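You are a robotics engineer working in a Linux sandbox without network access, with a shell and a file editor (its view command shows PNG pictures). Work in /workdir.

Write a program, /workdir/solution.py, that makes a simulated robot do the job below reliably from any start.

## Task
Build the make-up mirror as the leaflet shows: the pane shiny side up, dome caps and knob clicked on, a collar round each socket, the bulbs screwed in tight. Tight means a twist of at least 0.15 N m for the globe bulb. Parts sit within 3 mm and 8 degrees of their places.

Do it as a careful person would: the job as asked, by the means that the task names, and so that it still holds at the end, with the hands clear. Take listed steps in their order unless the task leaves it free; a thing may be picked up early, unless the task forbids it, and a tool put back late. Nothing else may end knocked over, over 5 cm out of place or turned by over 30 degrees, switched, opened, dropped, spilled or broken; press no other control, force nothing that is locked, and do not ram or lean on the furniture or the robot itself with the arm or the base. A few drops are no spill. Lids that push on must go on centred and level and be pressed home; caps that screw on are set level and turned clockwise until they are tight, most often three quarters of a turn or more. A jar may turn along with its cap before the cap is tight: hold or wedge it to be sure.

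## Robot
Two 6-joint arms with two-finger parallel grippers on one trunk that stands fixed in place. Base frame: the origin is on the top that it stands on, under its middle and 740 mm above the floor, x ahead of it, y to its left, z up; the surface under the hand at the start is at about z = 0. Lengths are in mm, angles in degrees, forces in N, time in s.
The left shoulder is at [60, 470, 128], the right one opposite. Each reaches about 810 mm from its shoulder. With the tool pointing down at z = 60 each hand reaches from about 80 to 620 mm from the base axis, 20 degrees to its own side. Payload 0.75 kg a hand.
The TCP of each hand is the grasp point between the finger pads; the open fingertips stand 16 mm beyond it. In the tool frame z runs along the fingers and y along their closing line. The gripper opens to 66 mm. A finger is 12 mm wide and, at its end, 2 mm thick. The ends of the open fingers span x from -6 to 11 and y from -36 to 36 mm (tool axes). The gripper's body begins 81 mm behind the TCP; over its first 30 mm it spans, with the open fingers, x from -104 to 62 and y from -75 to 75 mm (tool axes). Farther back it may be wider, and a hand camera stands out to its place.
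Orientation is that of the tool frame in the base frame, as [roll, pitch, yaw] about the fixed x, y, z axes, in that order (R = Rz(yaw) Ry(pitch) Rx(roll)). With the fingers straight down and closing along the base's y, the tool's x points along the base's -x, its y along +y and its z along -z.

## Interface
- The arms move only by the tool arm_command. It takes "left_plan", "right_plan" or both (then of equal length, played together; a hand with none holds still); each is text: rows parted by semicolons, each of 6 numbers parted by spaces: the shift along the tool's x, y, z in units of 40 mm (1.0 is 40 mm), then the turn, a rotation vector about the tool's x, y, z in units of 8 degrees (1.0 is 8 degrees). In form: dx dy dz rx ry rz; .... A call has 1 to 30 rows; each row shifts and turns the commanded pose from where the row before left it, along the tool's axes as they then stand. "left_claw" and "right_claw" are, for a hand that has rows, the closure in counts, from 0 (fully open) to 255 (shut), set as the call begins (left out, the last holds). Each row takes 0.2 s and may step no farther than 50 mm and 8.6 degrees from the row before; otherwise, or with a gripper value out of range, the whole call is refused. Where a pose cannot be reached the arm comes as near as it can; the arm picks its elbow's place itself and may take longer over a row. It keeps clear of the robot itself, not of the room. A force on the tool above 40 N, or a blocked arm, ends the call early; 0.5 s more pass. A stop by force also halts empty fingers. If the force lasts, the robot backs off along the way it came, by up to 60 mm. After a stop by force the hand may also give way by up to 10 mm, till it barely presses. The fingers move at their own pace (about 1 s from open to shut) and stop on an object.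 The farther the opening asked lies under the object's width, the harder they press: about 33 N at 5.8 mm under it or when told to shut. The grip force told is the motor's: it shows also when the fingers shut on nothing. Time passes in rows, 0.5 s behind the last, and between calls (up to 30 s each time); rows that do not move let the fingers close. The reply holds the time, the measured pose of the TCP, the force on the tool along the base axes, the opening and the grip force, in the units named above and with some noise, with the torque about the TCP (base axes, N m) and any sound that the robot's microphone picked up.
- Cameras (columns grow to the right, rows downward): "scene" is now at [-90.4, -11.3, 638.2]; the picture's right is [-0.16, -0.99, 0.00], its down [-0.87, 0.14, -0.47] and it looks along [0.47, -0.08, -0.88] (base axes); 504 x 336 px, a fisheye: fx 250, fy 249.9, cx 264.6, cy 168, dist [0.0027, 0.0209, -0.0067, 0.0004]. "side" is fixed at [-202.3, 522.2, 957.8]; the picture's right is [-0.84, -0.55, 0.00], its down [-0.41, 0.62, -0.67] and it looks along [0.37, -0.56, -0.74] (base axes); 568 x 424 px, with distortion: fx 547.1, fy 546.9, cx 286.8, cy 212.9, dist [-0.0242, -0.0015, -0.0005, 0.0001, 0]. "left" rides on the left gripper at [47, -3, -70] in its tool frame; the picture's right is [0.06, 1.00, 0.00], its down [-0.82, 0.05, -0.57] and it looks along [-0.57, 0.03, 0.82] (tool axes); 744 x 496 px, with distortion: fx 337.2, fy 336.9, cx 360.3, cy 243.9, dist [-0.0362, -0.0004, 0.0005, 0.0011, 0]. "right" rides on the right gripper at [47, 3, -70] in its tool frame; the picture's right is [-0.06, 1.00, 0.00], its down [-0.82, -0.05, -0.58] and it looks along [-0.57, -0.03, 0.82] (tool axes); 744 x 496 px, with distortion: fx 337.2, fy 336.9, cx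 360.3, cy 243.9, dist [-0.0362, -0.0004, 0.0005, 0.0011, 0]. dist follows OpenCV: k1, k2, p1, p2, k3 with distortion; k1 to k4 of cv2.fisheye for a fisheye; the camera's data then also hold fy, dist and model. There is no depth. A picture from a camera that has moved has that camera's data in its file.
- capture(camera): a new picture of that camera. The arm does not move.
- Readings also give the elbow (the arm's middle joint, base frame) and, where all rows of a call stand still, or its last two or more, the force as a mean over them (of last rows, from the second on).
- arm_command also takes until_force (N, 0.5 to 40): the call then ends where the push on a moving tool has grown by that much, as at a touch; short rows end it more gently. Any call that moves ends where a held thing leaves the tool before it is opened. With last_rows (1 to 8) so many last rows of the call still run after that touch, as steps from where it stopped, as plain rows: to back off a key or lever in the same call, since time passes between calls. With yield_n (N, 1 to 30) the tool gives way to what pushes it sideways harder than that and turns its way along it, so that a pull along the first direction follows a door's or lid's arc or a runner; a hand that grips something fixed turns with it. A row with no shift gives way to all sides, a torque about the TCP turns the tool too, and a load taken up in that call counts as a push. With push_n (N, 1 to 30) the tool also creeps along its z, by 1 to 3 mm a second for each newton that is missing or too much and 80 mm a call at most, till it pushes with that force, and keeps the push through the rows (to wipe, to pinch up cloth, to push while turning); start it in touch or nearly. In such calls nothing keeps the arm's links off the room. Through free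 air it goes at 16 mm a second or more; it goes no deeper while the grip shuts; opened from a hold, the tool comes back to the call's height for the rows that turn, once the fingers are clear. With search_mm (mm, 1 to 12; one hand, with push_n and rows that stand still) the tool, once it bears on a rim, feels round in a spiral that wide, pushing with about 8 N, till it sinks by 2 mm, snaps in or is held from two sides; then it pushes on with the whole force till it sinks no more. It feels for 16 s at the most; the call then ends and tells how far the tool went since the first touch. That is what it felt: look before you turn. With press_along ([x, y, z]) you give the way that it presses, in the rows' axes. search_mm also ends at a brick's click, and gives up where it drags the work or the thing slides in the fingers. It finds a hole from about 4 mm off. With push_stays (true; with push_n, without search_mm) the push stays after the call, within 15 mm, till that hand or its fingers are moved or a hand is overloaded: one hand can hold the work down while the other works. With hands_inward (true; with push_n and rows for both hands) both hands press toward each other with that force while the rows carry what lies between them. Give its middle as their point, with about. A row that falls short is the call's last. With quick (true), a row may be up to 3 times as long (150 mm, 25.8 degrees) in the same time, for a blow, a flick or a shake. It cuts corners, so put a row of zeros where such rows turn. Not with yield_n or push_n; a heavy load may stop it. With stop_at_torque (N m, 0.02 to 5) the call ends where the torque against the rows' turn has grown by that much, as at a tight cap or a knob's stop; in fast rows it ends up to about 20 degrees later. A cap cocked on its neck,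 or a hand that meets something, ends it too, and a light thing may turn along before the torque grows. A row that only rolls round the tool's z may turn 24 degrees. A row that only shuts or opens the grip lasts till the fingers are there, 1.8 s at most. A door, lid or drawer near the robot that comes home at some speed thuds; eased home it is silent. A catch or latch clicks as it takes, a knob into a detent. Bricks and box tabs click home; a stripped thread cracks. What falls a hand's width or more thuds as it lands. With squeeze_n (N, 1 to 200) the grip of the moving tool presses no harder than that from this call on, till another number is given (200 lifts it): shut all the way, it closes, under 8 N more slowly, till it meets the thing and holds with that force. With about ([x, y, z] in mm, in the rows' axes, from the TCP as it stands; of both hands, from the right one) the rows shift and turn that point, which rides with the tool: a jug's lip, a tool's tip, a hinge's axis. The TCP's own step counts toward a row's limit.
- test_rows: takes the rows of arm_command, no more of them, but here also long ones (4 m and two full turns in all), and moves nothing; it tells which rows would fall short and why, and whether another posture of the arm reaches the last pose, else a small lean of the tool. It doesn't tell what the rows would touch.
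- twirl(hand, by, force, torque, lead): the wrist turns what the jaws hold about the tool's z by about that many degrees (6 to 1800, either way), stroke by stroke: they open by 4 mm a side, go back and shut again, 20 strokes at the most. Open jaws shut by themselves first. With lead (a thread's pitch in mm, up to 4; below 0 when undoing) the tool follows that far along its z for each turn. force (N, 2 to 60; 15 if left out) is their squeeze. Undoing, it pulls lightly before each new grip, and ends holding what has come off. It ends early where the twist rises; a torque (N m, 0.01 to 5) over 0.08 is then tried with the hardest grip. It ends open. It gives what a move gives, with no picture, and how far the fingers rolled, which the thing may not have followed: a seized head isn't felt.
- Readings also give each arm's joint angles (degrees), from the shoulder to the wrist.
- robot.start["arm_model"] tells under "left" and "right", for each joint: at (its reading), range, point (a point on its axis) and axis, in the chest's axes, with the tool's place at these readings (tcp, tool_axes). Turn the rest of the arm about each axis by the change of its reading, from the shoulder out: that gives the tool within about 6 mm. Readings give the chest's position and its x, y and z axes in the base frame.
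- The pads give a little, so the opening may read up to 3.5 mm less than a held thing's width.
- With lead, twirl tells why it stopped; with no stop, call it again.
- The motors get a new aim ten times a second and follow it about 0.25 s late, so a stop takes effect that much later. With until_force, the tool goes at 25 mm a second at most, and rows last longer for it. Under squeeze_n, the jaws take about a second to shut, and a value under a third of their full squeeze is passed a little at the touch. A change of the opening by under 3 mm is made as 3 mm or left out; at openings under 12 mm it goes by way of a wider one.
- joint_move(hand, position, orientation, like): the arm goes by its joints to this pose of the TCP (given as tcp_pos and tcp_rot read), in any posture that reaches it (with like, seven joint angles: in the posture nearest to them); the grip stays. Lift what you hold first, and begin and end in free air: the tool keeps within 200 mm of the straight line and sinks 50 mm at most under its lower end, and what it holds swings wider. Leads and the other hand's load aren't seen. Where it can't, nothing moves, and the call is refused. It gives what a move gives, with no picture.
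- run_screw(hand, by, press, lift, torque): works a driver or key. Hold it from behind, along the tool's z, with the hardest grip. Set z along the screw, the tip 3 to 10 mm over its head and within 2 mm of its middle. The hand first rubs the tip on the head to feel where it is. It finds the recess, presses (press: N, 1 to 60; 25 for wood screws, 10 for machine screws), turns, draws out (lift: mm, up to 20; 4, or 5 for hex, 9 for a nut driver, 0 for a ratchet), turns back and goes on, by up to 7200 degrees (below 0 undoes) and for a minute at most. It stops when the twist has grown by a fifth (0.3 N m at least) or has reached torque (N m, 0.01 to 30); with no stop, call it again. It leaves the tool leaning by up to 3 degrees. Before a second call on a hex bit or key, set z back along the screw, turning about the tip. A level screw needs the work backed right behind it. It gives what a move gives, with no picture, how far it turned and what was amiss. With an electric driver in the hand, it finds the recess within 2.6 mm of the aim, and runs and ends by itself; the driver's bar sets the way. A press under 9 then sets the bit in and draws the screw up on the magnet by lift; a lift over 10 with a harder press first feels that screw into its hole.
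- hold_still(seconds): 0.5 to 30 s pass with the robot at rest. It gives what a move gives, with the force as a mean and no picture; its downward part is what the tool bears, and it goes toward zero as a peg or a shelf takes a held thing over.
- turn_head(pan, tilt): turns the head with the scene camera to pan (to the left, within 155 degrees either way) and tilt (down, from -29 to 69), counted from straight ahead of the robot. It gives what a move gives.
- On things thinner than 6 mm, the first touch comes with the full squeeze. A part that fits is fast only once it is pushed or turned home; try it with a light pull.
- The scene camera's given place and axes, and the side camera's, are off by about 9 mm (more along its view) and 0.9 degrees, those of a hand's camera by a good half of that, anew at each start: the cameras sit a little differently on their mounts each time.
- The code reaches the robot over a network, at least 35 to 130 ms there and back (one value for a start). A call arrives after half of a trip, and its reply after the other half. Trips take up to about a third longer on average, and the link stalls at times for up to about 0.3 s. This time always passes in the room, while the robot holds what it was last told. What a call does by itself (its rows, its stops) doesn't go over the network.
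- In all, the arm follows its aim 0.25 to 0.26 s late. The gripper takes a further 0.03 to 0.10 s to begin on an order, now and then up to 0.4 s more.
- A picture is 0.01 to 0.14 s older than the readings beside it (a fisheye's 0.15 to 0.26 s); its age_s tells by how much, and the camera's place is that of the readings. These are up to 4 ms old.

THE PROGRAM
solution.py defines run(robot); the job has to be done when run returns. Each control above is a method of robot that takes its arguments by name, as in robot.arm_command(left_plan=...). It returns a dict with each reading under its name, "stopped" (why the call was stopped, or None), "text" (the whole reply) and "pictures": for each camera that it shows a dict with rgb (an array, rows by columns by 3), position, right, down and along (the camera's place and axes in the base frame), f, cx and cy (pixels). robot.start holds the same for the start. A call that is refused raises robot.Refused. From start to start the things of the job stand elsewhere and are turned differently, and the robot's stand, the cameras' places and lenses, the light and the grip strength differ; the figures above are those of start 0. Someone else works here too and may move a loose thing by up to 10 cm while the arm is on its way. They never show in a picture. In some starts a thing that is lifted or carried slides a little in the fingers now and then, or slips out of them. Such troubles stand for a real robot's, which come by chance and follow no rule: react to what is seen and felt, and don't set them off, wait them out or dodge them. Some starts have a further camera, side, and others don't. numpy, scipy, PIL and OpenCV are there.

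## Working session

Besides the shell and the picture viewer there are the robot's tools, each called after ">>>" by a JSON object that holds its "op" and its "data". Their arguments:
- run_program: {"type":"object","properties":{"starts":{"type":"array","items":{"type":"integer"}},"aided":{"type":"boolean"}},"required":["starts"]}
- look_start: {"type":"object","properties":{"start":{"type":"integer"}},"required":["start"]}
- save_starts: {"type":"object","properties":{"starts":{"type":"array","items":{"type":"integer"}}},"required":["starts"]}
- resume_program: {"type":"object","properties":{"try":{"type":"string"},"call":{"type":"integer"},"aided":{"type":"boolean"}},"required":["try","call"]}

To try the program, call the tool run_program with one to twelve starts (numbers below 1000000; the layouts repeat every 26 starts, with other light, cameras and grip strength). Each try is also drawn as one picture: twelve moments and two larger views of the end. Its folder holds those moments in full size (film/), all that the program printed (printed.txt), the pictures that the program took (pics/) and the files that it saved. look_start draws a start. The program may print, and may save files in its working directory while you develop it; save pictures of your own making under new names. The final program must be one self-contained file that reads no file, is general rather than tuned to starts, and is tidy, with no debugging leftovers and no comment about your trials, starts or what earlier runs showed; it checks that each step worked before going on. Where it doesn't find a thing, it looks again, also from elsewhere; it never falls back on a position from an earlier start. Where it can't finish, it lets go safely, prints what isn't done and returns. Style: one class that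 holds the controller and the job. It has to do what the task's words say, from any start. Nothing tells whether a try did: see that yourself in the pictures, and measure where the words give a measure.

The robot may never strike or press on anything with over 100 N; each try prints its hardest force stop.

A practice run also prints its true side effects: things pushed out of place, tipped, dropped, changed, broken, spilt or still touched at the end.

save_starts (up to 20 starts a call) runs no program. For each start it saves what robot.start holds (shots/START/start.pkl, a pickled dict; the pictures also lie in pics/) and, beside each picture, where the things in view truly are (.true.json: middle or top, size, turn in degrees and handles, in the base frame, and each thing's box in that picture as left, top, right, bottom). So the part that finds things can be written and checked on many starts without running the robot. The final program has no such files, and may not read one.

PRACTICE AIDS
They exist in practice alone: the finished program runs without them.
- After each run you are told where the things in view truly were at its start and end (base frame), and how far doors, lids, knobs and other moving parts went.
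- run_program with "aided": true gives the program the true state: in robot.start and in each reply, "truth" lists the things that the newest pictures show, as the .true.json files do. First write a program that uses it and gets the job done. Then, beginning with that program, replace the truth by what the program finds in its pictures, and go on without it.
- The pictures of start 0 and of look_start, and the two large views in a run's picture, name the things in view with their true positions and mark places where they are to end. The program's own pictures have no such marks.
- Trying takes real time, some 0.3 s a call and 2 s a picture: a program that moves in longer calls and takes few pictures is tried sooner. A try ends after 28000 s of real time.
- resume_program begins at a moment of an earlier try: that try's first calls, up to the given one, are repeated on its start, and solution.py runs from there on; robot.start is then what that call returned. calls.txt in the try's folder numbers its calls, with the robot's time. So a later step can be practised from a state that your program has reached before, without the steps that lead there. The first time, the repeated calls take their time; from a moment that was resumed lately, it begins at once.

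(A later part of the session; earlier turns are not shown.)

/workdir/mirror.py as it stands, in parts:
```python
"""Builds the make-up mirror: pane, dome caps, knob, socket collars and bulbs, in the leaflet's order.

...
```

```bash
cd /workdir/dev; for s in 27 29 31 33 35 37 39 41; do echo "== $s"; grep -E " (plan|DROP|!!|insert|drag_out) " ../runs/045_start$s/trace.txt | sed 's/^\[[0-9]* /[/; s/  */ /g; s/dome cap //' | cut -c1-110 | head -28; done
```

```text
== 27
[c85] plan left at [305. 340. -0.] lean 0 tilt 0 cost 0.9 
[c92] DROP [300.95 348.5 35.49] 33.09284129723133
[c96] !! the has slipped out
[c101] plan left at [222. 333. -0.] lean 0 tilt 0 cost 1.1 
[c128] insert DONE seat 0
[c128] plan left at [302. 510. -0.] lean 0 tilt 0 cost 1.6 
[c138] DROP [292.29 518.88 45.24] 40.645472735554186
[c142] !! the has slipped out
[c147] plan left at [289. 521. -0.] lean 0 tilt 0 cost 1.4 
[c149] !! the is no longer where it was
[c150] plan left at [219. 455. 0.] lean 0 tilt 16 cost 2.2 
[c169] insert DONE seat 1
[c169] plan left at [ 47. 205. -0.] lean 0 tilt 32 cost 3.7 
[c176] DROP [ 47.34 204.54 54.46] 0.24704337179980637
[c180] !! the has slipped out
[c183] plan left at [ 74. 205. 0.] lean 0 tilt 24 cost 3.1 
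[c185] plan left at [283. 377. 17.] lean 180 tilt 40 cost 12.3 relay [330. 600. 9.]
[c200] plan left at [332. 603. 9.] lean 90 tilt 48 cost 6.1 
[c228] insert DONE seat 3
[c228] plan left at [ 78. 203. 17.] lean 180 tilt 40 cost 14.8 relay [330. 600. 9.]
[c238] DROP [ 77.88 203.74 57.28] 155.58329673367138
[c242] !! the has slipped out
[c247] plan left at [ 73. 199. 17.] lean 180 tilt 48 cost 14.4 relay [330. 600. 9.]
[c278] plan left at [351. 605. 9.] lean 90 tilt 48 cost 7.3 
[c297] insert DONE seat 2
[c297] !! caps done True
== 29
[c91] plan left at [475. 508. 0.] lean 0 tilt 0 cost 1.2 
[c100] DROP [484.74 507.3 45.86] 29.061358242459935
[c104] !! the has slipped out
[c109] plan left at [514. 509. -0.] lean 0 tilt 0 cost 0.9 
[c118] !! the is not seen well in the fingers
[c128] !! the left arm was stopped: stopped in row 4 (left hand): the held thing left the tool; the commanded 
[c133] plan right at [261. 119. 64.] lean 107 tilt 48 cost 8.7 
[c146] insert DONE seat 2
[c147] !! the right arm was stopped: stopped in row 7 (right hand): the held thing left the tool; the commande
[c160] plan right at [386. -23. 41.] lean 90 tilt 16 cost 13.0 relay [ 450. -540. 9.]
[c176] plan left at [226. 386. -0.] lean 0 tilt 0 cost 1.6 
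[c196] insert DONE seat 0
[c196] plan left at [169. 326. 0.] lean 0 tilt 8 cost 1.8 
[c202] DROP [168.51 325.79 53.61] 0.4153348475508661
[c206] !! the has slipped out
[c216] plan left at [168. 327. -0.] lean 0 tilt 8 cost 2.5 
[c241] insert DONE seat 1
[c241] plan left at [ 55. 235. 0.] lean 0 tilt 24 cost 3.2 
[c250] DROP [ 41.4 231.94 29.11] 40.49774034904962
[c254] !! the has slipped out
[c264] plan left at [ 33. 228. -0.] lean 0 tilt 32 cost 4.3 
[c293] insert DONE seat 2
[c299] plan right at [ 500. -529. 0.] lean 0 tilt 16 cost 2.5 
[c301] plan right at [ 500. -531. 9.] lean 90 tilt 40 cost 5.8 
[c308] DROP [ 497.45 -521.28 44.58] 46.90734954096106
[c313] !! the has slipped out
[c320] plan right at [ 498. -524. -0.] lean 0 tilt 16 cost 2.0 
[c344] insert DONE seat 3
== 31
[c98] plan left at [523. 234. -0.] lean 0 tilt 0 cost 0.8 
[c105] DROP [514.86 228.04 43.01] 30.548027875927257
[c109] !! the has slipped out
[c114] plan left at [229. 237. -0.] lean 0 tilt 0 cost 1.3 
[c133] insert DONE seat 0
[c133] plan left at [172. 92. -0.] lean 0 tilt 8 cost 2.1 
[c140] DROP [165.36 86.47 40.94] 25.358383686821277
[c144] !! the has slipped out
[c149] plan left at [142. 318. -0.] lean 0 tilt 24 cost 3.0 
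[c166] insert DONE seat 1
[c166] plan left at [120. 61. -0.] lean 0 tilt 24 cost 3.5 
[c168] plan left at [114. 58. 8.] lean 90 tilt 48 cost 6.3 
[c175] DROP [110.49 52.97 64.43] 126.22792891614533
[c179] !! the has slipped out
[c188] plan left at [105. 50. 9.] lean 90 tilt 40 cost 6.1 
[c213] insert DONE seat 3
[c213] plan left at [512. 214. 9.] lean 90 tilt 0 cost 9.3 relay [490. 600. 9.]
[c222] DROP [504.35 210.09 29.8 ] 55.27951395458129
[c226] !! the has slipped out
[c233] plan left at [517. 176. 9.] lean 90 tilt 0 cost 11.5 relay [430. 600. 9.]
[c245] !! the left arm stays 2 mm off its goal
[c246] plan left at [518. 176. 8.] lean 90 tilt 8 cost 12.3 relay [490. 600. 9.]
[c260] plan left at [492. 602. 8.] lean 90 tilt 48 cost 6.2 
[c280] insert DONE seat 2
[c280] !! caps done True
== 33
[c92] plan left at [271. 544. -0.] lean 0 tilt 0 cost 1.8 
[c99] DROP [281.82 542.41 23.41] 28.823434259451304
[c103] !! the has slipped out
[c108] plan left at [292. 540. -0.] lean 0 tilt 0 cost 1.4 
[c128] insert DONE seat 0
[c128] plan left at [141. 153. -0.] lean 0 tilt 16 cost 2.0 
[c135] DROP [132.31 140.84 26.78] 39.673533938698874
[c139] !! the has slipped out
[c142] plan left at [130. 142. -0.] lean 0 tilt 16 cost 2.7 
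[c164] insert DONE seat 2
[c164] plan left at [217. 427. -0.] lean 0 tilt 8 cost 2.4 
[c170] DROP [216.83 426.61 54.08] 0.1535004088412342
[c174] !! the has slipped out
[c179] plan left at [216. 427. -0.] lean 0 tilt 8 cost 2.0 
[c200] insert DONE seat 1
[c200] plan left at [84. 42. -0.] lean 0 tilt 32 cost 4.5 
[c207] DROP [83.95 44.15 51.85] 0.3193427660590483
[c211] !! the has slipped out
[c218] plan left at [82. 47. 9.] lean 90 tilt 40 cost 14.0 relay [310. 320. 9.]
[c220] !! the is no longer where it was
[c221] plan right at [110. -27. 10.] lean 90 tilt 32 cost 15.2 relay [ 530. -540. 9.]
[c237] plan right at [ 546. -537. 10.] lean 107 tilt 48 cost 7.5 
[c252] plan right at [ 525. -540. 8.] lean 90 tilt 40 cost 4.1 
[c276] insert DONE seat 3
[c276] !! caps done True
== 35
[c97] plan left at [236. 298. -0.] lean 0 tilt 0 cost 1.6 
[c105] DROP [244.17 288.5 45.94] 28.3872241950908
[c109] !! the has slipped out
[c114] plan left at [283. 256. -0.] lean 0 tilt 0 cost 1.1 
[c116] plan left at [194. 99. -0.] lean 0 tilt 0 cost 1.4 
[c141] insert DONE seat 0
[c141] plan left at [143. 132. -0.] lean 0 tilt 16 cost 2.4 
[c149] DROP [134.4 133.84 52.93] 30.199786382389536
[c153] !! the has slipped out
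[c158] plan left at [ 54. 121. -0.] lean 0 tilt 40 cost 4.4 
[c178] insert DONE seat 1
[c180] plan left at [289. 251. 9.] lean 90 tilt 0 cost 9.4 relay [530. 340. 9.]
[c188] DROP [281.59 257.54 28.72] 55.58568962009918
[c192] !! the has slipped out
[c199] plan left at [279. 260. 9.] lean 90 tilt 0 cost 9.0 relay [370. 540. 9.]
[c215] plan left at [373. 541. 9.] lean 90 tilt 48 cost 4.7 
[c235] insert DONE seat 3
[c237] plan left at [106. 143. 16.] lean 180 tilt 40 cost 13.2 relay [530. 340. 9.]
[c241] plan left at [106. 144. 15.] lean 168 tilt 56 cost 17.4 relay [530. 340. 9.]
[c245] plan right at [106. 143. 16.] lean 158 tilt 56 cost 17.9 relay [ 530. -600. 9.]
[c256] DROP [ 99.68 141.93 57.59] 156.83575720018752
[c261] !! the has slipped out
[c267] plan left at [ 91. 145. -0.] lean 0 tilt 24 cost 3.3 
[c269] !! the is no longer where it was
[c276] plan left at [ 94. 139. 9.] lean 90 tilt 24 cost 14.3 relay [530. 340. 9.]
[c292] plan left at [544. 328. 9.] lean 90 tilt 48 cost 8.3 
[c312] insert DONE seat 2
[c312] !! caps done True
== 37
[c100] plan left at [241. 211. -0.] lean 0 tilt 0 cost 0.6 
[c107] DROP [240.6 219.53 36.61] 36.83316410360484
[c111] !! the has slipped out
[c116] plan left at [454. 209. -0.] lean 0 tilt 0 cost 0.7 
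[c139] insert DONE seat 3
[c139] plan left at [238. 230. -0.] lean 0 tilt 0 cost 0.9 
[c147] DROP [240.34 241.94 50.91] 44.26463465411035
[c151] !! the has slipped out
[c154] plan left at [240. 246. -0.] lean 0 tilt 0 cost 1.0 
[c171] insert DONE seat 1
[c171] plan left at [198. 269. -0.] lean 0 tilt 8 cost 1.9 
[c178] DROP [199.66 268.51 53.62] 0.3016125275575042
[c182] !! the has slipped out
[c191] plan left at [149. 341. -0.] lean 0 tilt 16 cost 2.4 
[c214] insert DONE seat 0
[c214] plan left at [204. 268. 9.] lean 90 tilt 48 cost 5.1 
[c223] DROP [200.81 268.08 59.49] 119.61832419061976
[c227] !! the has slipped out
[c234] plan left at [184. 270. -0.] lean 0 tilt 16 cost 2.5 
[c256] insert DONE seat 2
[c256] !! caps done True
== 39
[c86] plan left at [123. 272. -0.] lean 0 tilt 8 cost 1.6 
[c93] DROP [123.07 272.96 54.63] 0.03882398088963471
[c97] !! the has slipped out
[c100] plan left at [122. 272. -0.] lean 0 tilt 8 cost 1.7 
[c116] insert DONE seat 3
[c116] plan left at [224. 533. -0.] lean 0 tilt 8 cost 2.4 
[c123] DROP [214.31 536.2 49.58] 41.146451175774
[c127] !! the has slipped out
[c132] plan left at [202. 540. -0.] lean 0 tilt 24 cost 2.8 
[c148] insert DONE seat 2
[c148] plan left at [194. 410. 1.] lean 0 tilt 24 cost 3.2 
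[c156] DROP [203.08 404.35 43.43] 33.54081233878007
[c160] !! the has slipped out
[c163] plan left at [232. 392. 0.] lean 0 tilt 0 cost 2.2 
[c165] plan left at [ 72. 119. 0.] lean 0 tilt 24 cost 4.6 
[c185] insert DONE seat 1
[c185] plan left at [232. 387. 16.] lean 180 tilt 40 cost 12.3 relay [530. 480. 9.]
[c192] DROP [237.91 382.69 83.06] 145.55746206921407
[c196] !! the has slipped out
[c201] plan left at [213. 396. 12.] lean 107 tilt 16 cost 10.1 relay [530. 480. 9.]
[c215] plan left at [536. 481. 9.] lean 90 tilt 40 cost 5.3 
[c231] insert DONE seat 0
[c231] !! caps done True
== 41
[c82] plan left at [449. 232. -0.] lean 0 tilt 0 cost 0.7 
[c90] !! the left arm was stopped: stopped in row 6 (left hand): the held thing left the tool; the commanded p
[c93] plan left at [416. 234. 0.] lean 0 tilt 0 cost 0.7 
[c95] plan left at [305. 239. -0.] lean 0 tilt 0 cost 0.6 
[c103] DROP [296.12 230.14 50.62] 32.99594107247497
[c107] !! the has slipped out
[c114] plan left at [144. 278. -0.] lean 0 tilt 0 cost 0.9 
[c136] insert DONE seat 2
[c138] plan left at [133. 359. -0.] lean 0 tilt 32 cost 3.1 
[c145] DROP [130.41 363.73 41.71] 26.15199906687004
[c149] !! the has slipped out
[c160] plan left at [274. 220. 11.] lean 107 tilt 0 cost 8.3 relay [470. 300. 9.]
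[c174] plan left at [419. 234. 15.] lean 180 tilt 40 cost 11.9 relay [350. 260. 9.]
[c190] plan left at [330. 246. 16.] lean 180 tilt 48 cost 11.6 relay [510. 600. 9.]
[c207] plan left at [507. 597. 9.] lean 90 tilt 32 cost 4.8 
[c229] insert DONE seat 0
[c229] plan left at [467. 286. 16.] lean 180 tilt 40 cost 12.2 relay [470. 300. 9.]
[c236] DROP [469.09 288.11 45.68] 139.79195026713936
[c240] !! the has slipped out
[c250] plan left at [478. 298. 0.] lean 0 tilt 8 cost 2.3 
[c258] insert DONE seat 3
[c269] plan left at [424. 260. 16.] lean 180 tilt 40 cost 12.3 relay [350. 260. 9.]
[c273] plan left at [426. 260. 17.] lean 170 tilt 32 cost 11.5 relay [430. 260. 9.]
[c291] plan left at [406. 250. 16.] lean 180 tilt 40 cost 12.9 relay [290. 280. 9.]
[c321] plan left at [316. 316. 9.] lean 90 tilt 48 cost 5.9 
[c345] insert DONE seat 1
[c347] plan none
[c349] plan none
```

```bash
cd /workdir; ls; wc -l src/*; diff -r src src_v8 | head -150
```

```text
__pycache__
build.py
dev
exp
mirror.py
pics
runs
shots
solution.py
src
src_v1
src_v2
src_v3
src_v4
src_v5
src_v6
src_v7
src_v8
start0
tmp
   375 src/a_geometry.py
   351 src/b_vision.py
   309 src/c_motion.py
   416 src/d_seeing.py
   526 src/e_parts.py
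   113 src/f_bulbs.py
   270 src/g_pane.py
   130 src/z_job.py
  2490 total
diff -r src/a_geometry.py src_v8/a_geometry.py
28d27
< CAP_LEAN = 107  # of a cap that has fallen on the edge of its dome
diff -r src/d_seeing.py src_v8/d_seeing.py
327,332c327,328
< 
<         def lying(lean):
<             ways = [pose(spin(2, yaw) @ spin(1, lean), raised) @ centring for yaw in range(0, 360, 20)]
<             return best_fit([self.fit_part(view, kind, start, (6, 6, 1, 0, 0, 10), pose(at=raised)) for start in ways])
< 
<         tipped = lying(90)
---
>         ways = [pose(spin(2, yaw) @ spin(1, 90), raised) @ centring for yaw in range(0, 360, 20)]
>         tries = [self.fit_part(view, kind, start, (6, 6, 1, 0, 0, 10), pose(at=raised)) for start in ways]
334,336c330,331
<             overturned = self.fit_part(view, kind, pose(spin(1, 180), middle) @ centring, (6, 6, 1, 0, 0, 0))
<             tipped = best_fit([tipped, overturned])
<             tipped = tipped if tipped.share > 0.85 else best_fit([tipped, lying(CAP_LEAN)])
---
>             tries.append(self.fit_part(view, kind, pose(spin(1, 180), middle) @ centring, (6, 6, 1, 0, 0, 0)))
>         tipped = best_fit(tries)
diff -r src/e_parts.py src_v8/e_parts.py
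350,351c350
<         near = [(0, 0), (0, 4), (4, 0), (-4, 0), (0, -4), (0, 8)]
<         seen = fit_from(near, [0])
---
>         seen = fit_from([(0, 0), (0, 4), (4, 0), (-4, 0), (0, -4), (0, 8)], [0])
355,359d353
<         if kind is CAP and seen.share < 0.8:  # the opening hardly tells whether it is held by its ends
<             ends = [pivot @ pose(spin(0, turn), (x, 0, z)) @ shift(0, 0, -kind.height / 2)
<                     for x, z in near for turn in (-90, 90)]
<             crosswise = self.track(view, kind, ends, (2, 1, 2, 6, 0, 6), pivot)
<             seen = crosswise if crosswise.share > seen.share + 0.15 else seen
diff -r src/z_job.py src_v8/z_job.py
103c103
<         except (RuntimeError, ValueError, self.robot.Refused) as trouble:
---
>         except (RuntimeError, self.robot.Refused) as trouble:
```

```bash
cd /workdir; cp -r src src_v9; cat src/a_geometry.py
```

```text
"""Builds the make-up mirror: pane, dome caps, knob, socket collars and bulbs, in the leaflet's order.

The arms' readings are some degrees off, so each arm first calibrates itself on pictures of the mirror frame.
Things are then located by fitting their outlines to the hand cameras' pictures, before each grasp and again
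in the hand. Poses are 4 x 4 matrices in the base frame; lengths are in mm and angles in degrees.
"""
import itertools
from functools import partial
from types import SimpleNamespace as Record

import cv2
import numpy as np
from numpy.linalg import inv, norm

# ---- The things of the job. Round parts have their origin on their axis, with z up when they are fitted. ----

BOARD_TOP, BORDER_TOP, STANDOFF_TOP, SOCKET_TOP, PIN_TOP, SHAFT_TOP, RACK_TOP, REST_TOP = 32, 35, 48, 50, 62, 47, 24, 30
FRAME_HALF, BOARD_HALF, BORDER_WIDTH = np.array([175, 130]), np.array([163, 118]), 10.6
PANE_HALF, PANE_THICKNESS, RACK_HALF = np.array([85, 90]), 5, np.array([65, 105])
LEAFLET_HALF_WIDTH, LEAFLET_LEAN, LEAFLET_TOP = 210, np.tan(np.radians(30)), 290
HOLES = np.array([(x, y) for x in (-66, 66) for y in (-71, 71)])
PANE_SEAT = np.array([0, 18])
STUDS, SHAFT = HOLES + PANE_SEAT, np.array([0, -98])
SOCKETS = np.array([(x, y) for x in (-130, 130) for y in (80, 0, -80)])
RACK_HOLES = np.array([(x, y) for x in (-37, 37) for y in (-74, 0, 74)])
REST_PIECES = [(-40, (6, 55), REST_TOP), (40, (6, 55), REST_TOP), (0, (34, 30), 5)]  # middle along x, half sizes, top
COLLAR_BORE = 11.9
CAP_LEAN = 107  # of a cap that has fallen on the edge of its dome
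LYING_LEAN, THREAD_PITCH, THREAD_LENGTH = 74, 2.8, 8.4
TIGHT = 0.3  # N m as read: the 0.15 that is asked, the wrist's friction and a margin
BULB_LENGTH = 57.5  # from the middle of the globe to the end of the base

# Heights of the origin: entry, where the part meets its seat; engaged, where it cannot fall off; seated, at the end.
# outline: convex pieces as (radius, height) rings.
CAP = Record(name="dome cap", colour="gold", radius=9, height=16, seats=STUDS, entry=PIN_TOP, engaged=58, seated=53,
             outline=[[(9, 0), (9, 10.8), (7.4, 13), (4, 16)]])
KNOB = Record(name="knob", colour="dark", radius=12, height=18, seats=[SHAFT], entry=SHAFT_TOP, engaged=43, seated=35,
              outline=[[(12, 0), (12, 17), (11, 18)]])
COLLAR = Record(name="collar", colour="gold", radius=18, height=16, seats=SOCKETS, entry=SOCKET_TOP, engaged=43.5,
                seated=BOARD_TOP, outline=[[(18, 0), (18, 16)]])
BULB = Record(name="bulb", colour="white", radius=22.5, height=22.5, seats=SOCKETS, entry=SOCKET_TOP + BULB_LENGTH,
              engaged=103.5, seated=91,
              outline=[[(18.1, -13.8), (13.7, -27.9)], [(13.7, -27.9), (12.8, -38.4), (11.1, -42.1)],
                       [(6.5, -42.1), (6.5, -BULB_LENGTH)]])
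KINDS = (CAP, KNOB, COLLAR, BULB)

# ---- The robot. Joints: waist, shoulder, elbow, forearm roll, wrist pitch, wrist roll. ----

UPPER_ARM, FOREARM, HAND = np.array([59.55, 0, 300]), 300, 199.8
STRAIGHTEST_ELBOW = 27
JOINT_RANGE = np.array([(-76.5, -70, STRAIGHTEST_ELBOW - 6, -170, 11, -172), (62, 67, 159, 170, 124, 172)])  # left arm
JOINT_STIFFNESS = np.array([43, 265, 227, 10.4, 37, 10.4])  # N m for a radian
MIRRORED = np.array([-1, 1, 1, -1, 1, -1])
OPEN_WIDTH = 66
FULL_SQUEEZE = 200
RELAY_COST = 3  # what laying a part down on the way adds to the cost of a plan
DEAD_END = 40  # the cost of a place from which no arm can take a part
GLOBE_GRIP = np.array([0, 0, 4])  # the point of the tool that lies at a globe's middle while it is turned
BASE_IN_SIGHT = 12  # the least slant at which a held bulb's base shows beside its globe
HOOK_DEPTH = 4.5  # how far a fingertip dips into a collar to drag it
BEARING_DOWN = (0, 0.4, 0, 0, 0, 0)  # a lead of the shoulder that keeps a resting hand from creeping upward
HOVER = 45  # how far short of a grasp the last look is taken
OFF_PANE = 80  # how far a hand draws back to be clear of the pane that the other one holds
CLICK_FORCES = (0, 5, 8, 11, 14, 17, 20)  # N on top of the light push that has seated a part
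# Where a part is tried round the middle of its seat: ahead of the camera and to its side.
PECKS = np.array([(0, 0), (0, 0), (0.8, 0), (1.5, 0.2), (-0.5, 0.8), (-0.5, -0.8), (0.6, -1.2), (0.6, 1.2), (-1.4, 0)])
FINGER_CORNERS = np.array([(8.8, -33.1, 15.7), (-0.95, -32.7, 14.7), (8.8, 33.1, 15.7), (-0.95, 32.7, 14.7)])
# Cuts through a finger, from its tip: z, least and most x, inner and outer face beyond half the opening.
FINGER_CUTS = [(15.7, -1, 9, 0, 2), (-22, -12, 15, 2.2, 20), (-35, -16, 16, 3, 24), (-38, -17, 24.5, 3, 26),
               (-50, -20, 29, 3.5, 30), (-72, -24, 30, 3, 31)]
# Balls (x, y, z, radius) that cover a finger, with y beyond half the opening, and the rest of the gripper.
FINGER_BALLS = np.array([(1, 1, 13.5, 2.2), (7, 1, 13.5, 2.2), (0, 2, 6, 4), (7, 2, 6, 4), (3, 4, -4, 7.5),
                         (2, 6, -16, 11), (1, 11, -33, 17), (3, 14, -60, 25)])
BODY_BALLS = np.array([(x, y, -95, 21) for x in (-17, 10) for y in (-60, -30, 0, 30, 60)]
                      + [(52, 0, -79, 17), (35, 0, -92, 14), (-45, 0, -130, 22), (-82, 0, -124, 34),
                         (-5, 0, -135, 38), (0, 0, -200, 40)])


# ---- Geometry ----

def spin(axis, angle):
    """Rotation matrices about a coordinate axis."""
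    angle = np.radians(angle)
    i, j = (axis + 1) % 3, (axis + 2) % 3
    R = np.zeros(np.shape(angle) + (3, 3))
    R[..., axis, axis] = 1
    R[..., i, i] = R[..., j, j] = np.cos(angle)
    R[..., j, i], R[..., i, j] = np.sin(angle), -np.sin(angle)
    return R


def pose(R=np.eye(3), at=(0, 0, 0)):
    R, at = np.asarray(R, float), np.asarray(at, float)
    M = np.zeros(np.broadcast_shapes(R.shape[:-2], at.shape[:-1]) + (4, 4))
    M[..., :3, :3], M[..., :3, 3], M[..., 3, 3] = R, at, 1
    return M


def shift(x, y, z):
    return pose(at=(x, y, z))


def lifted(M, height):
    return shift(0, 0, height) @ M


def carry(M, points):
    """Points (or one point) of a body, given the body's pose or poses."""
    points = np.asarray(points, float)
    if points.ndim == 1:
        return M[..., :3, :3] @ points + M[..., :3, 3]
    return points @ np.swapaxes(M[..., :3, :3], -1, -2) + M[..., None, :3, 3]


def twist(v):
    """The pose of a shift and a rotation vector."""
    return pose(cv2.Rodrigues(np.radians(np.asarray(v[3:], float)))[0], v[:3])


def untwist(M):
    w = np.stack([M[..., 2, 1] - M[..., 1, 2], M[..., 0, 2] - M[..., 2, 0], M[..., 1, 0] - M[..., 0, 1]], -1) / 2
    sine = norm(w, axis=-1) + 1e-12
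    angle = np.degrees(np.arctan2(sine, (M[..., 0, 0] + M[..., 1, 1] + M[..., 2, 2] - 1) / 2))
    return np.concatenate([M[..., :3, 3], w * (angle / sine)[..., None]], -1)


def unit(v):
    return v / (norm(v, axis=-1, keepdims=True) + 1e-12)


def bearing(v):
    return np.degrees(np.arctan2(v[..., 1], v[..., 0]))


def lean_of(M):
    """The angle between a pose's z axis and the vertical."""
    return np.degrees(np.arccos(np.clip(M[..., 2, 2], -1, 1)))


def flat(M, height=0):
    return pose(spin(2, bearing(M[:3, 0])), (M[0, 3], M[1, 3], height))


def tool_turn(heading, tilt, slope=0):
    """The camera faces the heading, the fingers lean that way by tilt, and their closing line has this slope."""
    return spin(2, heading) @ spin(0, slope) @ spin(1, 180 - np.asarray(tilt))


def all_of(*values):
    """Every combination of these values, as one array for each."""
    return [grid.ravel() for grid in np.meshgrid(*values)]


def tool_poses(point, offset, headings, tilts, slopes=(0,)):
    """Tool poses that bring the tool's point `offset` to `point`, and the tilt of each."""
    heading, tilt, slope = all_of(headings, tilts, slopes)
    R = tool_turn(heading, tilt, slope)
    return pose(R, point - R @ np.asarray(offset, float)), tilt


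def turn_onto(a, b):
    """The least rotation that brings the direction a onto b."""
    axis = np.cross(a, b)
    return cv2.Rodrigues(unit(axis) * np.arctan2(norm(axis), a @ b))[0]


def placements(grip, point, lean, headings=range(0, 360, 10)):
    """Tool poses that bring a held part's origin to a point with its axis leaning so, the closing line about level."""
    tilts = np.arange(-85, 86)
    off = abs(lean_of(tool_turn(0, tilts) @ grip[:3, :3]) - lean)
    R = tool_turn(0, tilts[(off + 0.1 * abs(tilts)).argmin()])
    axis = R @ grip[:3, 2]
    R = spin(2, np.array(headings)) @ turn_onto(axis, spin(2, bearing(axis)) @ spin(1, lean)[:, 2]) @ R
    return pose(R, point - R @ grip[:3, 3])


def centre(kind, M):
    """The middle of a part, or of a bulb's globe."""
    return carry(M, (0, 0, 0 if kind is BULB else kind.height / 2))


def squared(kind, grip):
    """A part's pose in the tool once the fingers have centred it and laid their pads on its sides or its ends."""
    axis, middle = grip[:3, 2], centre(kind, grip) * (1, 0, 1)
    onto = axis if kind is BULB else unit(axis * ((0, 1, 0) if abs(axis[1]) > 0.7 else (1, 0, 1)))
    turned = pose(turn_onto(axis, onto) @ grip[:3, :3])
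    return pose(at=middle - centre(kind, turned)) @ turned


def slant_of(grip):
    """How far a held bulb's base points from the way of the fingers toward the camera's side."""
    return np.degrees(np.arctan2(-grip[..., 0, 2], -grip[..., 2, 2]))


def span(kind, grip):
    """How thick a held thing is between the fingers."""
    if kind is None:
        return PANE_THICKNESS
    return kind.height if kind is not BULB and abs(grip[1, 2]) > 0.7 else 2 * kind.radius


def pane_hold(edge, slew, flip, tilt=0, width=PANE_THICKNESS, depth=28):
    """The tool pose in which the lower finger, `depth` from its tip, lies at a point of the pane's lower edge.

    edge: a pose at that point with x into the pane; slew: the fingers' angle from x; flip: the camera's side.
    """
    along, up = spin(2, slew)[:, 0], np.array([0, 0, flip])
    R = np.stack([np.cross(up, along), up, along], 1)
    return edge @ pose(spin(1, tilt)) @ pose(R, R @ (-4, 0, depth - 16) + (0, 0, width / 2))


def hinged(edge, distance, tilt):
    """An edge of the pane, raised by tilting the pane about a line that far from it."""
    return edge @ pose(spin(1, tilt), (distance, 0, 0)) @ shift(-distance, 0, 0)


def ring(radius, centre, count=32):
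    angle = np.arange(count) * 2 * np.pi / count
    return np.asarray(centre, float) + radius * np.stack([np.cos(angle), np.sin(angle), 0 * angle], 1)


def box(half, bottom, top):
    return np.array([(x * half[0], y * half[1], z) for x in (-1, 1) for y in (-1, 1) for z in (bottom, top)], float)


def ball(radius, centre):
    rim = ring(radius, (0, 0, 0), 8)
    return centre + np.vstack([rim, rim @ spin(0, 90), rim @ spin(1, 90)])


def solve(misfit, x, steps, scale=np.inf):
    """Gauss-Newton with a unit prior on x; misfits well over `scale` count little."""
    for _ in range(steps):
        r = misfit(x)
        J = np.stack([(misfit(x + 1e-3 * e) - r) / 1e-3 for e in np.eye(len(x))], 1)
        weighted = J.T / (1 + (r / scale) ** 2)
        x = x - np.linalg.solve(weighted @ J + np.eye(len(x)), weighted @ r + x)
    return x


def by_cost(options):
    """The options that are possible, the cheapest first."""
    return sorted((option for option in options if np.isfinite(option.cost)), key=lambda option: option.cost)


def cheapest(options):
    return next(iter(by_cost(options)), None)


def block(M, half, top, rounding=0, bottom=-100, lean=0):
    """An obstacle: an upright rounded box about a pose, which may lean along the pose's x."""
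    return M[0, 3], M[1, 3], np.radians(bearing(M[:3, 0])), half[0], half[1], rounding, bottom, top, lean


def post(at, radius, top, lean=0):
    return block(shift(at[0], at[1], 0), (0, 0), top, radius, lean=lean)


def combined(a, b):
    """The signed distance to a corner, from those to its two faces."""
    return np.sqrt(np.maximum(a, 0) ** 2 + np.maximum(b, 0) ** 2) + np.minimum(np.maximum(a, b), 0)


def distance_to(blocks, points):
    """The signed distance from each point to the nearest obstacle."""
    x, y, yaw, half_x, half_y, rounding, bottom, top, lean = np.array(blocks, np.float32).T
    points = points.astype(np.float32)
    dx, dy, z = points[..., 0, None] - x, points[..., 1, None] - y, points[..., 2, None]
    a = abs(dx * np.cos(yaw) + dy * np.sin(yaw) - lean * z) - half_x
    b = abs(dy * np.cos(yaw) - dx * np.sin(yaw)) - half_y
    side, over = (combined(a, b) - rounding) / np.sqrt(1 + lean ** 2), np.maximum(z - top, bottom - z)
    return combined(side, over).min(-1)


def block_points(obstacle):
    """Points on an obstacle's surface whose hull is the obstacle."""
    x, y, yaw, half_x, half_y, rounding, bottom, top, lean = obstacle
    edge = ring(1, (0, 0, 0), 12) @ spin(2, 15)
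    edge = rounding * edge + np.sign(edge) * (half_x, half_y, 0)
    edge = np.vstack([edge, (edge + np.roll(edge, 1, 0)) / 2])
    points = np.vstack([edge + (lean * z, 0, z) for z in np.linspace(max(bottom, 0), top, 3)])
    return carry(pose(spin(2, np.degrees(yaw)), (x, y, 0)), points)


def pane_block(M):
    heights = carry(M, np.c_[HOLES * 1.3, np.zeros(4)])[:, 2]
    return block(M, PANE_HALF, heights.max() + PANE_THICKNESS, bottom=heights.min())


def part_blocks(kind, M):
    """A loose or fitted part as obstacles."""
    if kind is BULB:
        balls = [(0, 22.5), (-32, 14), (-52, 8)]
    elif M[2, 2] > 0.9:
        return [post(M[:3, 3], kind.radius, M[2, 3] + kind.height)]
    else:
        balls = [(kind.height / 2, kind.radius + 2)]
    return [post(at, radius, at[2] + radius) for z, radius in balls for at in [carry(M, (0, 0, z))]]


# ---- Arm model, in axes at the shoulder ----

def forward(q):
    """The tool's pose, the elbow and the wrist for joint angles."""
    q = np.moveaxis(np.asarray(q, float), -1, 0)
    upper = spin(2, q[0]) @ spin(1, q[1])
    fore = upper @ spin(1, q[2] - 90)
    hand = fore @ spin(0, q[3]) @ spin(1, q[4]) @ spin(0, q[5])
    elbow = upper @ UPPER_ARM
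    wrist = elbow + FOREARM * fore[..., 0]
    return pose(hand @ spin(1, 90), wrist + HAND * hand[..., 0]), elbow, wrist


def backward(M):
    """Joint angles for tool poses, with the elbow up and the wrist bent forward; NaN where out of reach."""
    wrist = M[..., :3, 3] - HAND * M[..., :3, 2]
    upper, span = norm(UPPER_ARM), norm(wrist, axis=-1)
    crook = np.degrees(np.arctan2(UPPER_ARM[0], UPPER_ARM[2]))
    with np.errstate(invalid="ignore"):
        shoulder = np.degrees(np.arccos(wrist[..., 2] / span)
                              - np.arccos((upper ** 2 + span ** 2 - FOREARM ** 2) / (2 * upper * span))) - crook
        elbow = np.degrees(np.arccos((span ** 2 - upper ** 2 - FOREARM ** 2) / (2 * upper * FOREARM))) + crook
    waist = bearing(wrist)
    W = spin(1, 90 - shoulder - elbow) @ spin(2, -waist) @ M[..., :3, :3] @ spin(1, -90)
    return np.stack([waist, shoulder, elbow, np.degrees(np.arctan2(W[..., 1, 0], -W[..., 2, 0])),
                     np.degrees(np.arccos(np.clip(W[..., 0, 0], -1, 1))),
                     np.degrees(np.arctan2(W[..., 0, 1], W[..., 0, 2]))], -1)


def joint_lag(q, sense):
    """How far the command has to lead the soft joints, by their load and the sense in which each last moved."""
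    tool, elbow, wrist = forward(q)
    hand = carry(tool, (-15, 0, -110))
    outward = spin(2, q[0])[:, 0] / 1000
    on_shoulder = (hand / 2 + (wrist + elbow) / 4) @ outward
    on_elbow = (0.7 * hand + 0.15 * wrist - 0.85 * elbow) @ outward
    forearm = unit(wrist - elbow)
    axes = np.array([forearm, unit(np.cross(forearm, tool[:3, 2]))])
    on_wrist = np.cross(hand - wrist, axes)[:, 2] / 1000
    sag = np.r_[0, 2.7 * on_shoulder, 1.85 * on_elbow, 2.3 * on_wrist, 0]
    return sense * (0.08, 0.15 + 1.35 * on_shoulder, 0.35, 0.12, 0.13, 0.15) - sag


def joint_give(q, point):
    """How far each soft joint gives for a newton that pushes up at a point of the tool."""
    levers = (carry(forward(q + np.eye(6))[0], point) - carry(forward(q)[0], point))[:, 2] / np.radians(1000)
    return np.degrees(levers / JOINT_STIFFNESS)


def rows_between(poses):
    """The steps from pose to pose in the units of arm_command, each cut up to fit a row."""
    rows = []
    for start, end in zip(poses, poses[1:]):
        step = untwist(inv(start) @ end)
        count = int(max(norm(step[:3]) / 49, norm(step[3:]) / 8.4)) + 1
        stops = np.array([twist(step * i / count) for i in range(count + 1)])
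        rows += list(untwist(inv(stops[:-1]) @ stops[1:]) / (40, 40, 40, 8, 8, 8))
    return rows


# What the robot's own controller keeps the grippers out of, by its readings.
KEEP_OUT = [post((60, 470), 113, 165), post((60, -470), 113, 165), post((0, 0), 55, 700, lean=-0.03)]


def gripper_balls(width):
    finger = FINGER_BALLS + (0, width / 2, 0, 0)
    return np.vstack([finger, finger * (1, -1, 1, 1), BODY_BALLS])


def fingers_lowest(tools, width):
    """The height of the fingers' lowest point in each tool pose."""
    balls = gripper_balls(width)[:2 * len(FINGER_BALLS)]
    return (carry(tools, balls[:, :3])[..., 2] - balls[:, 3]).min(-1)
```

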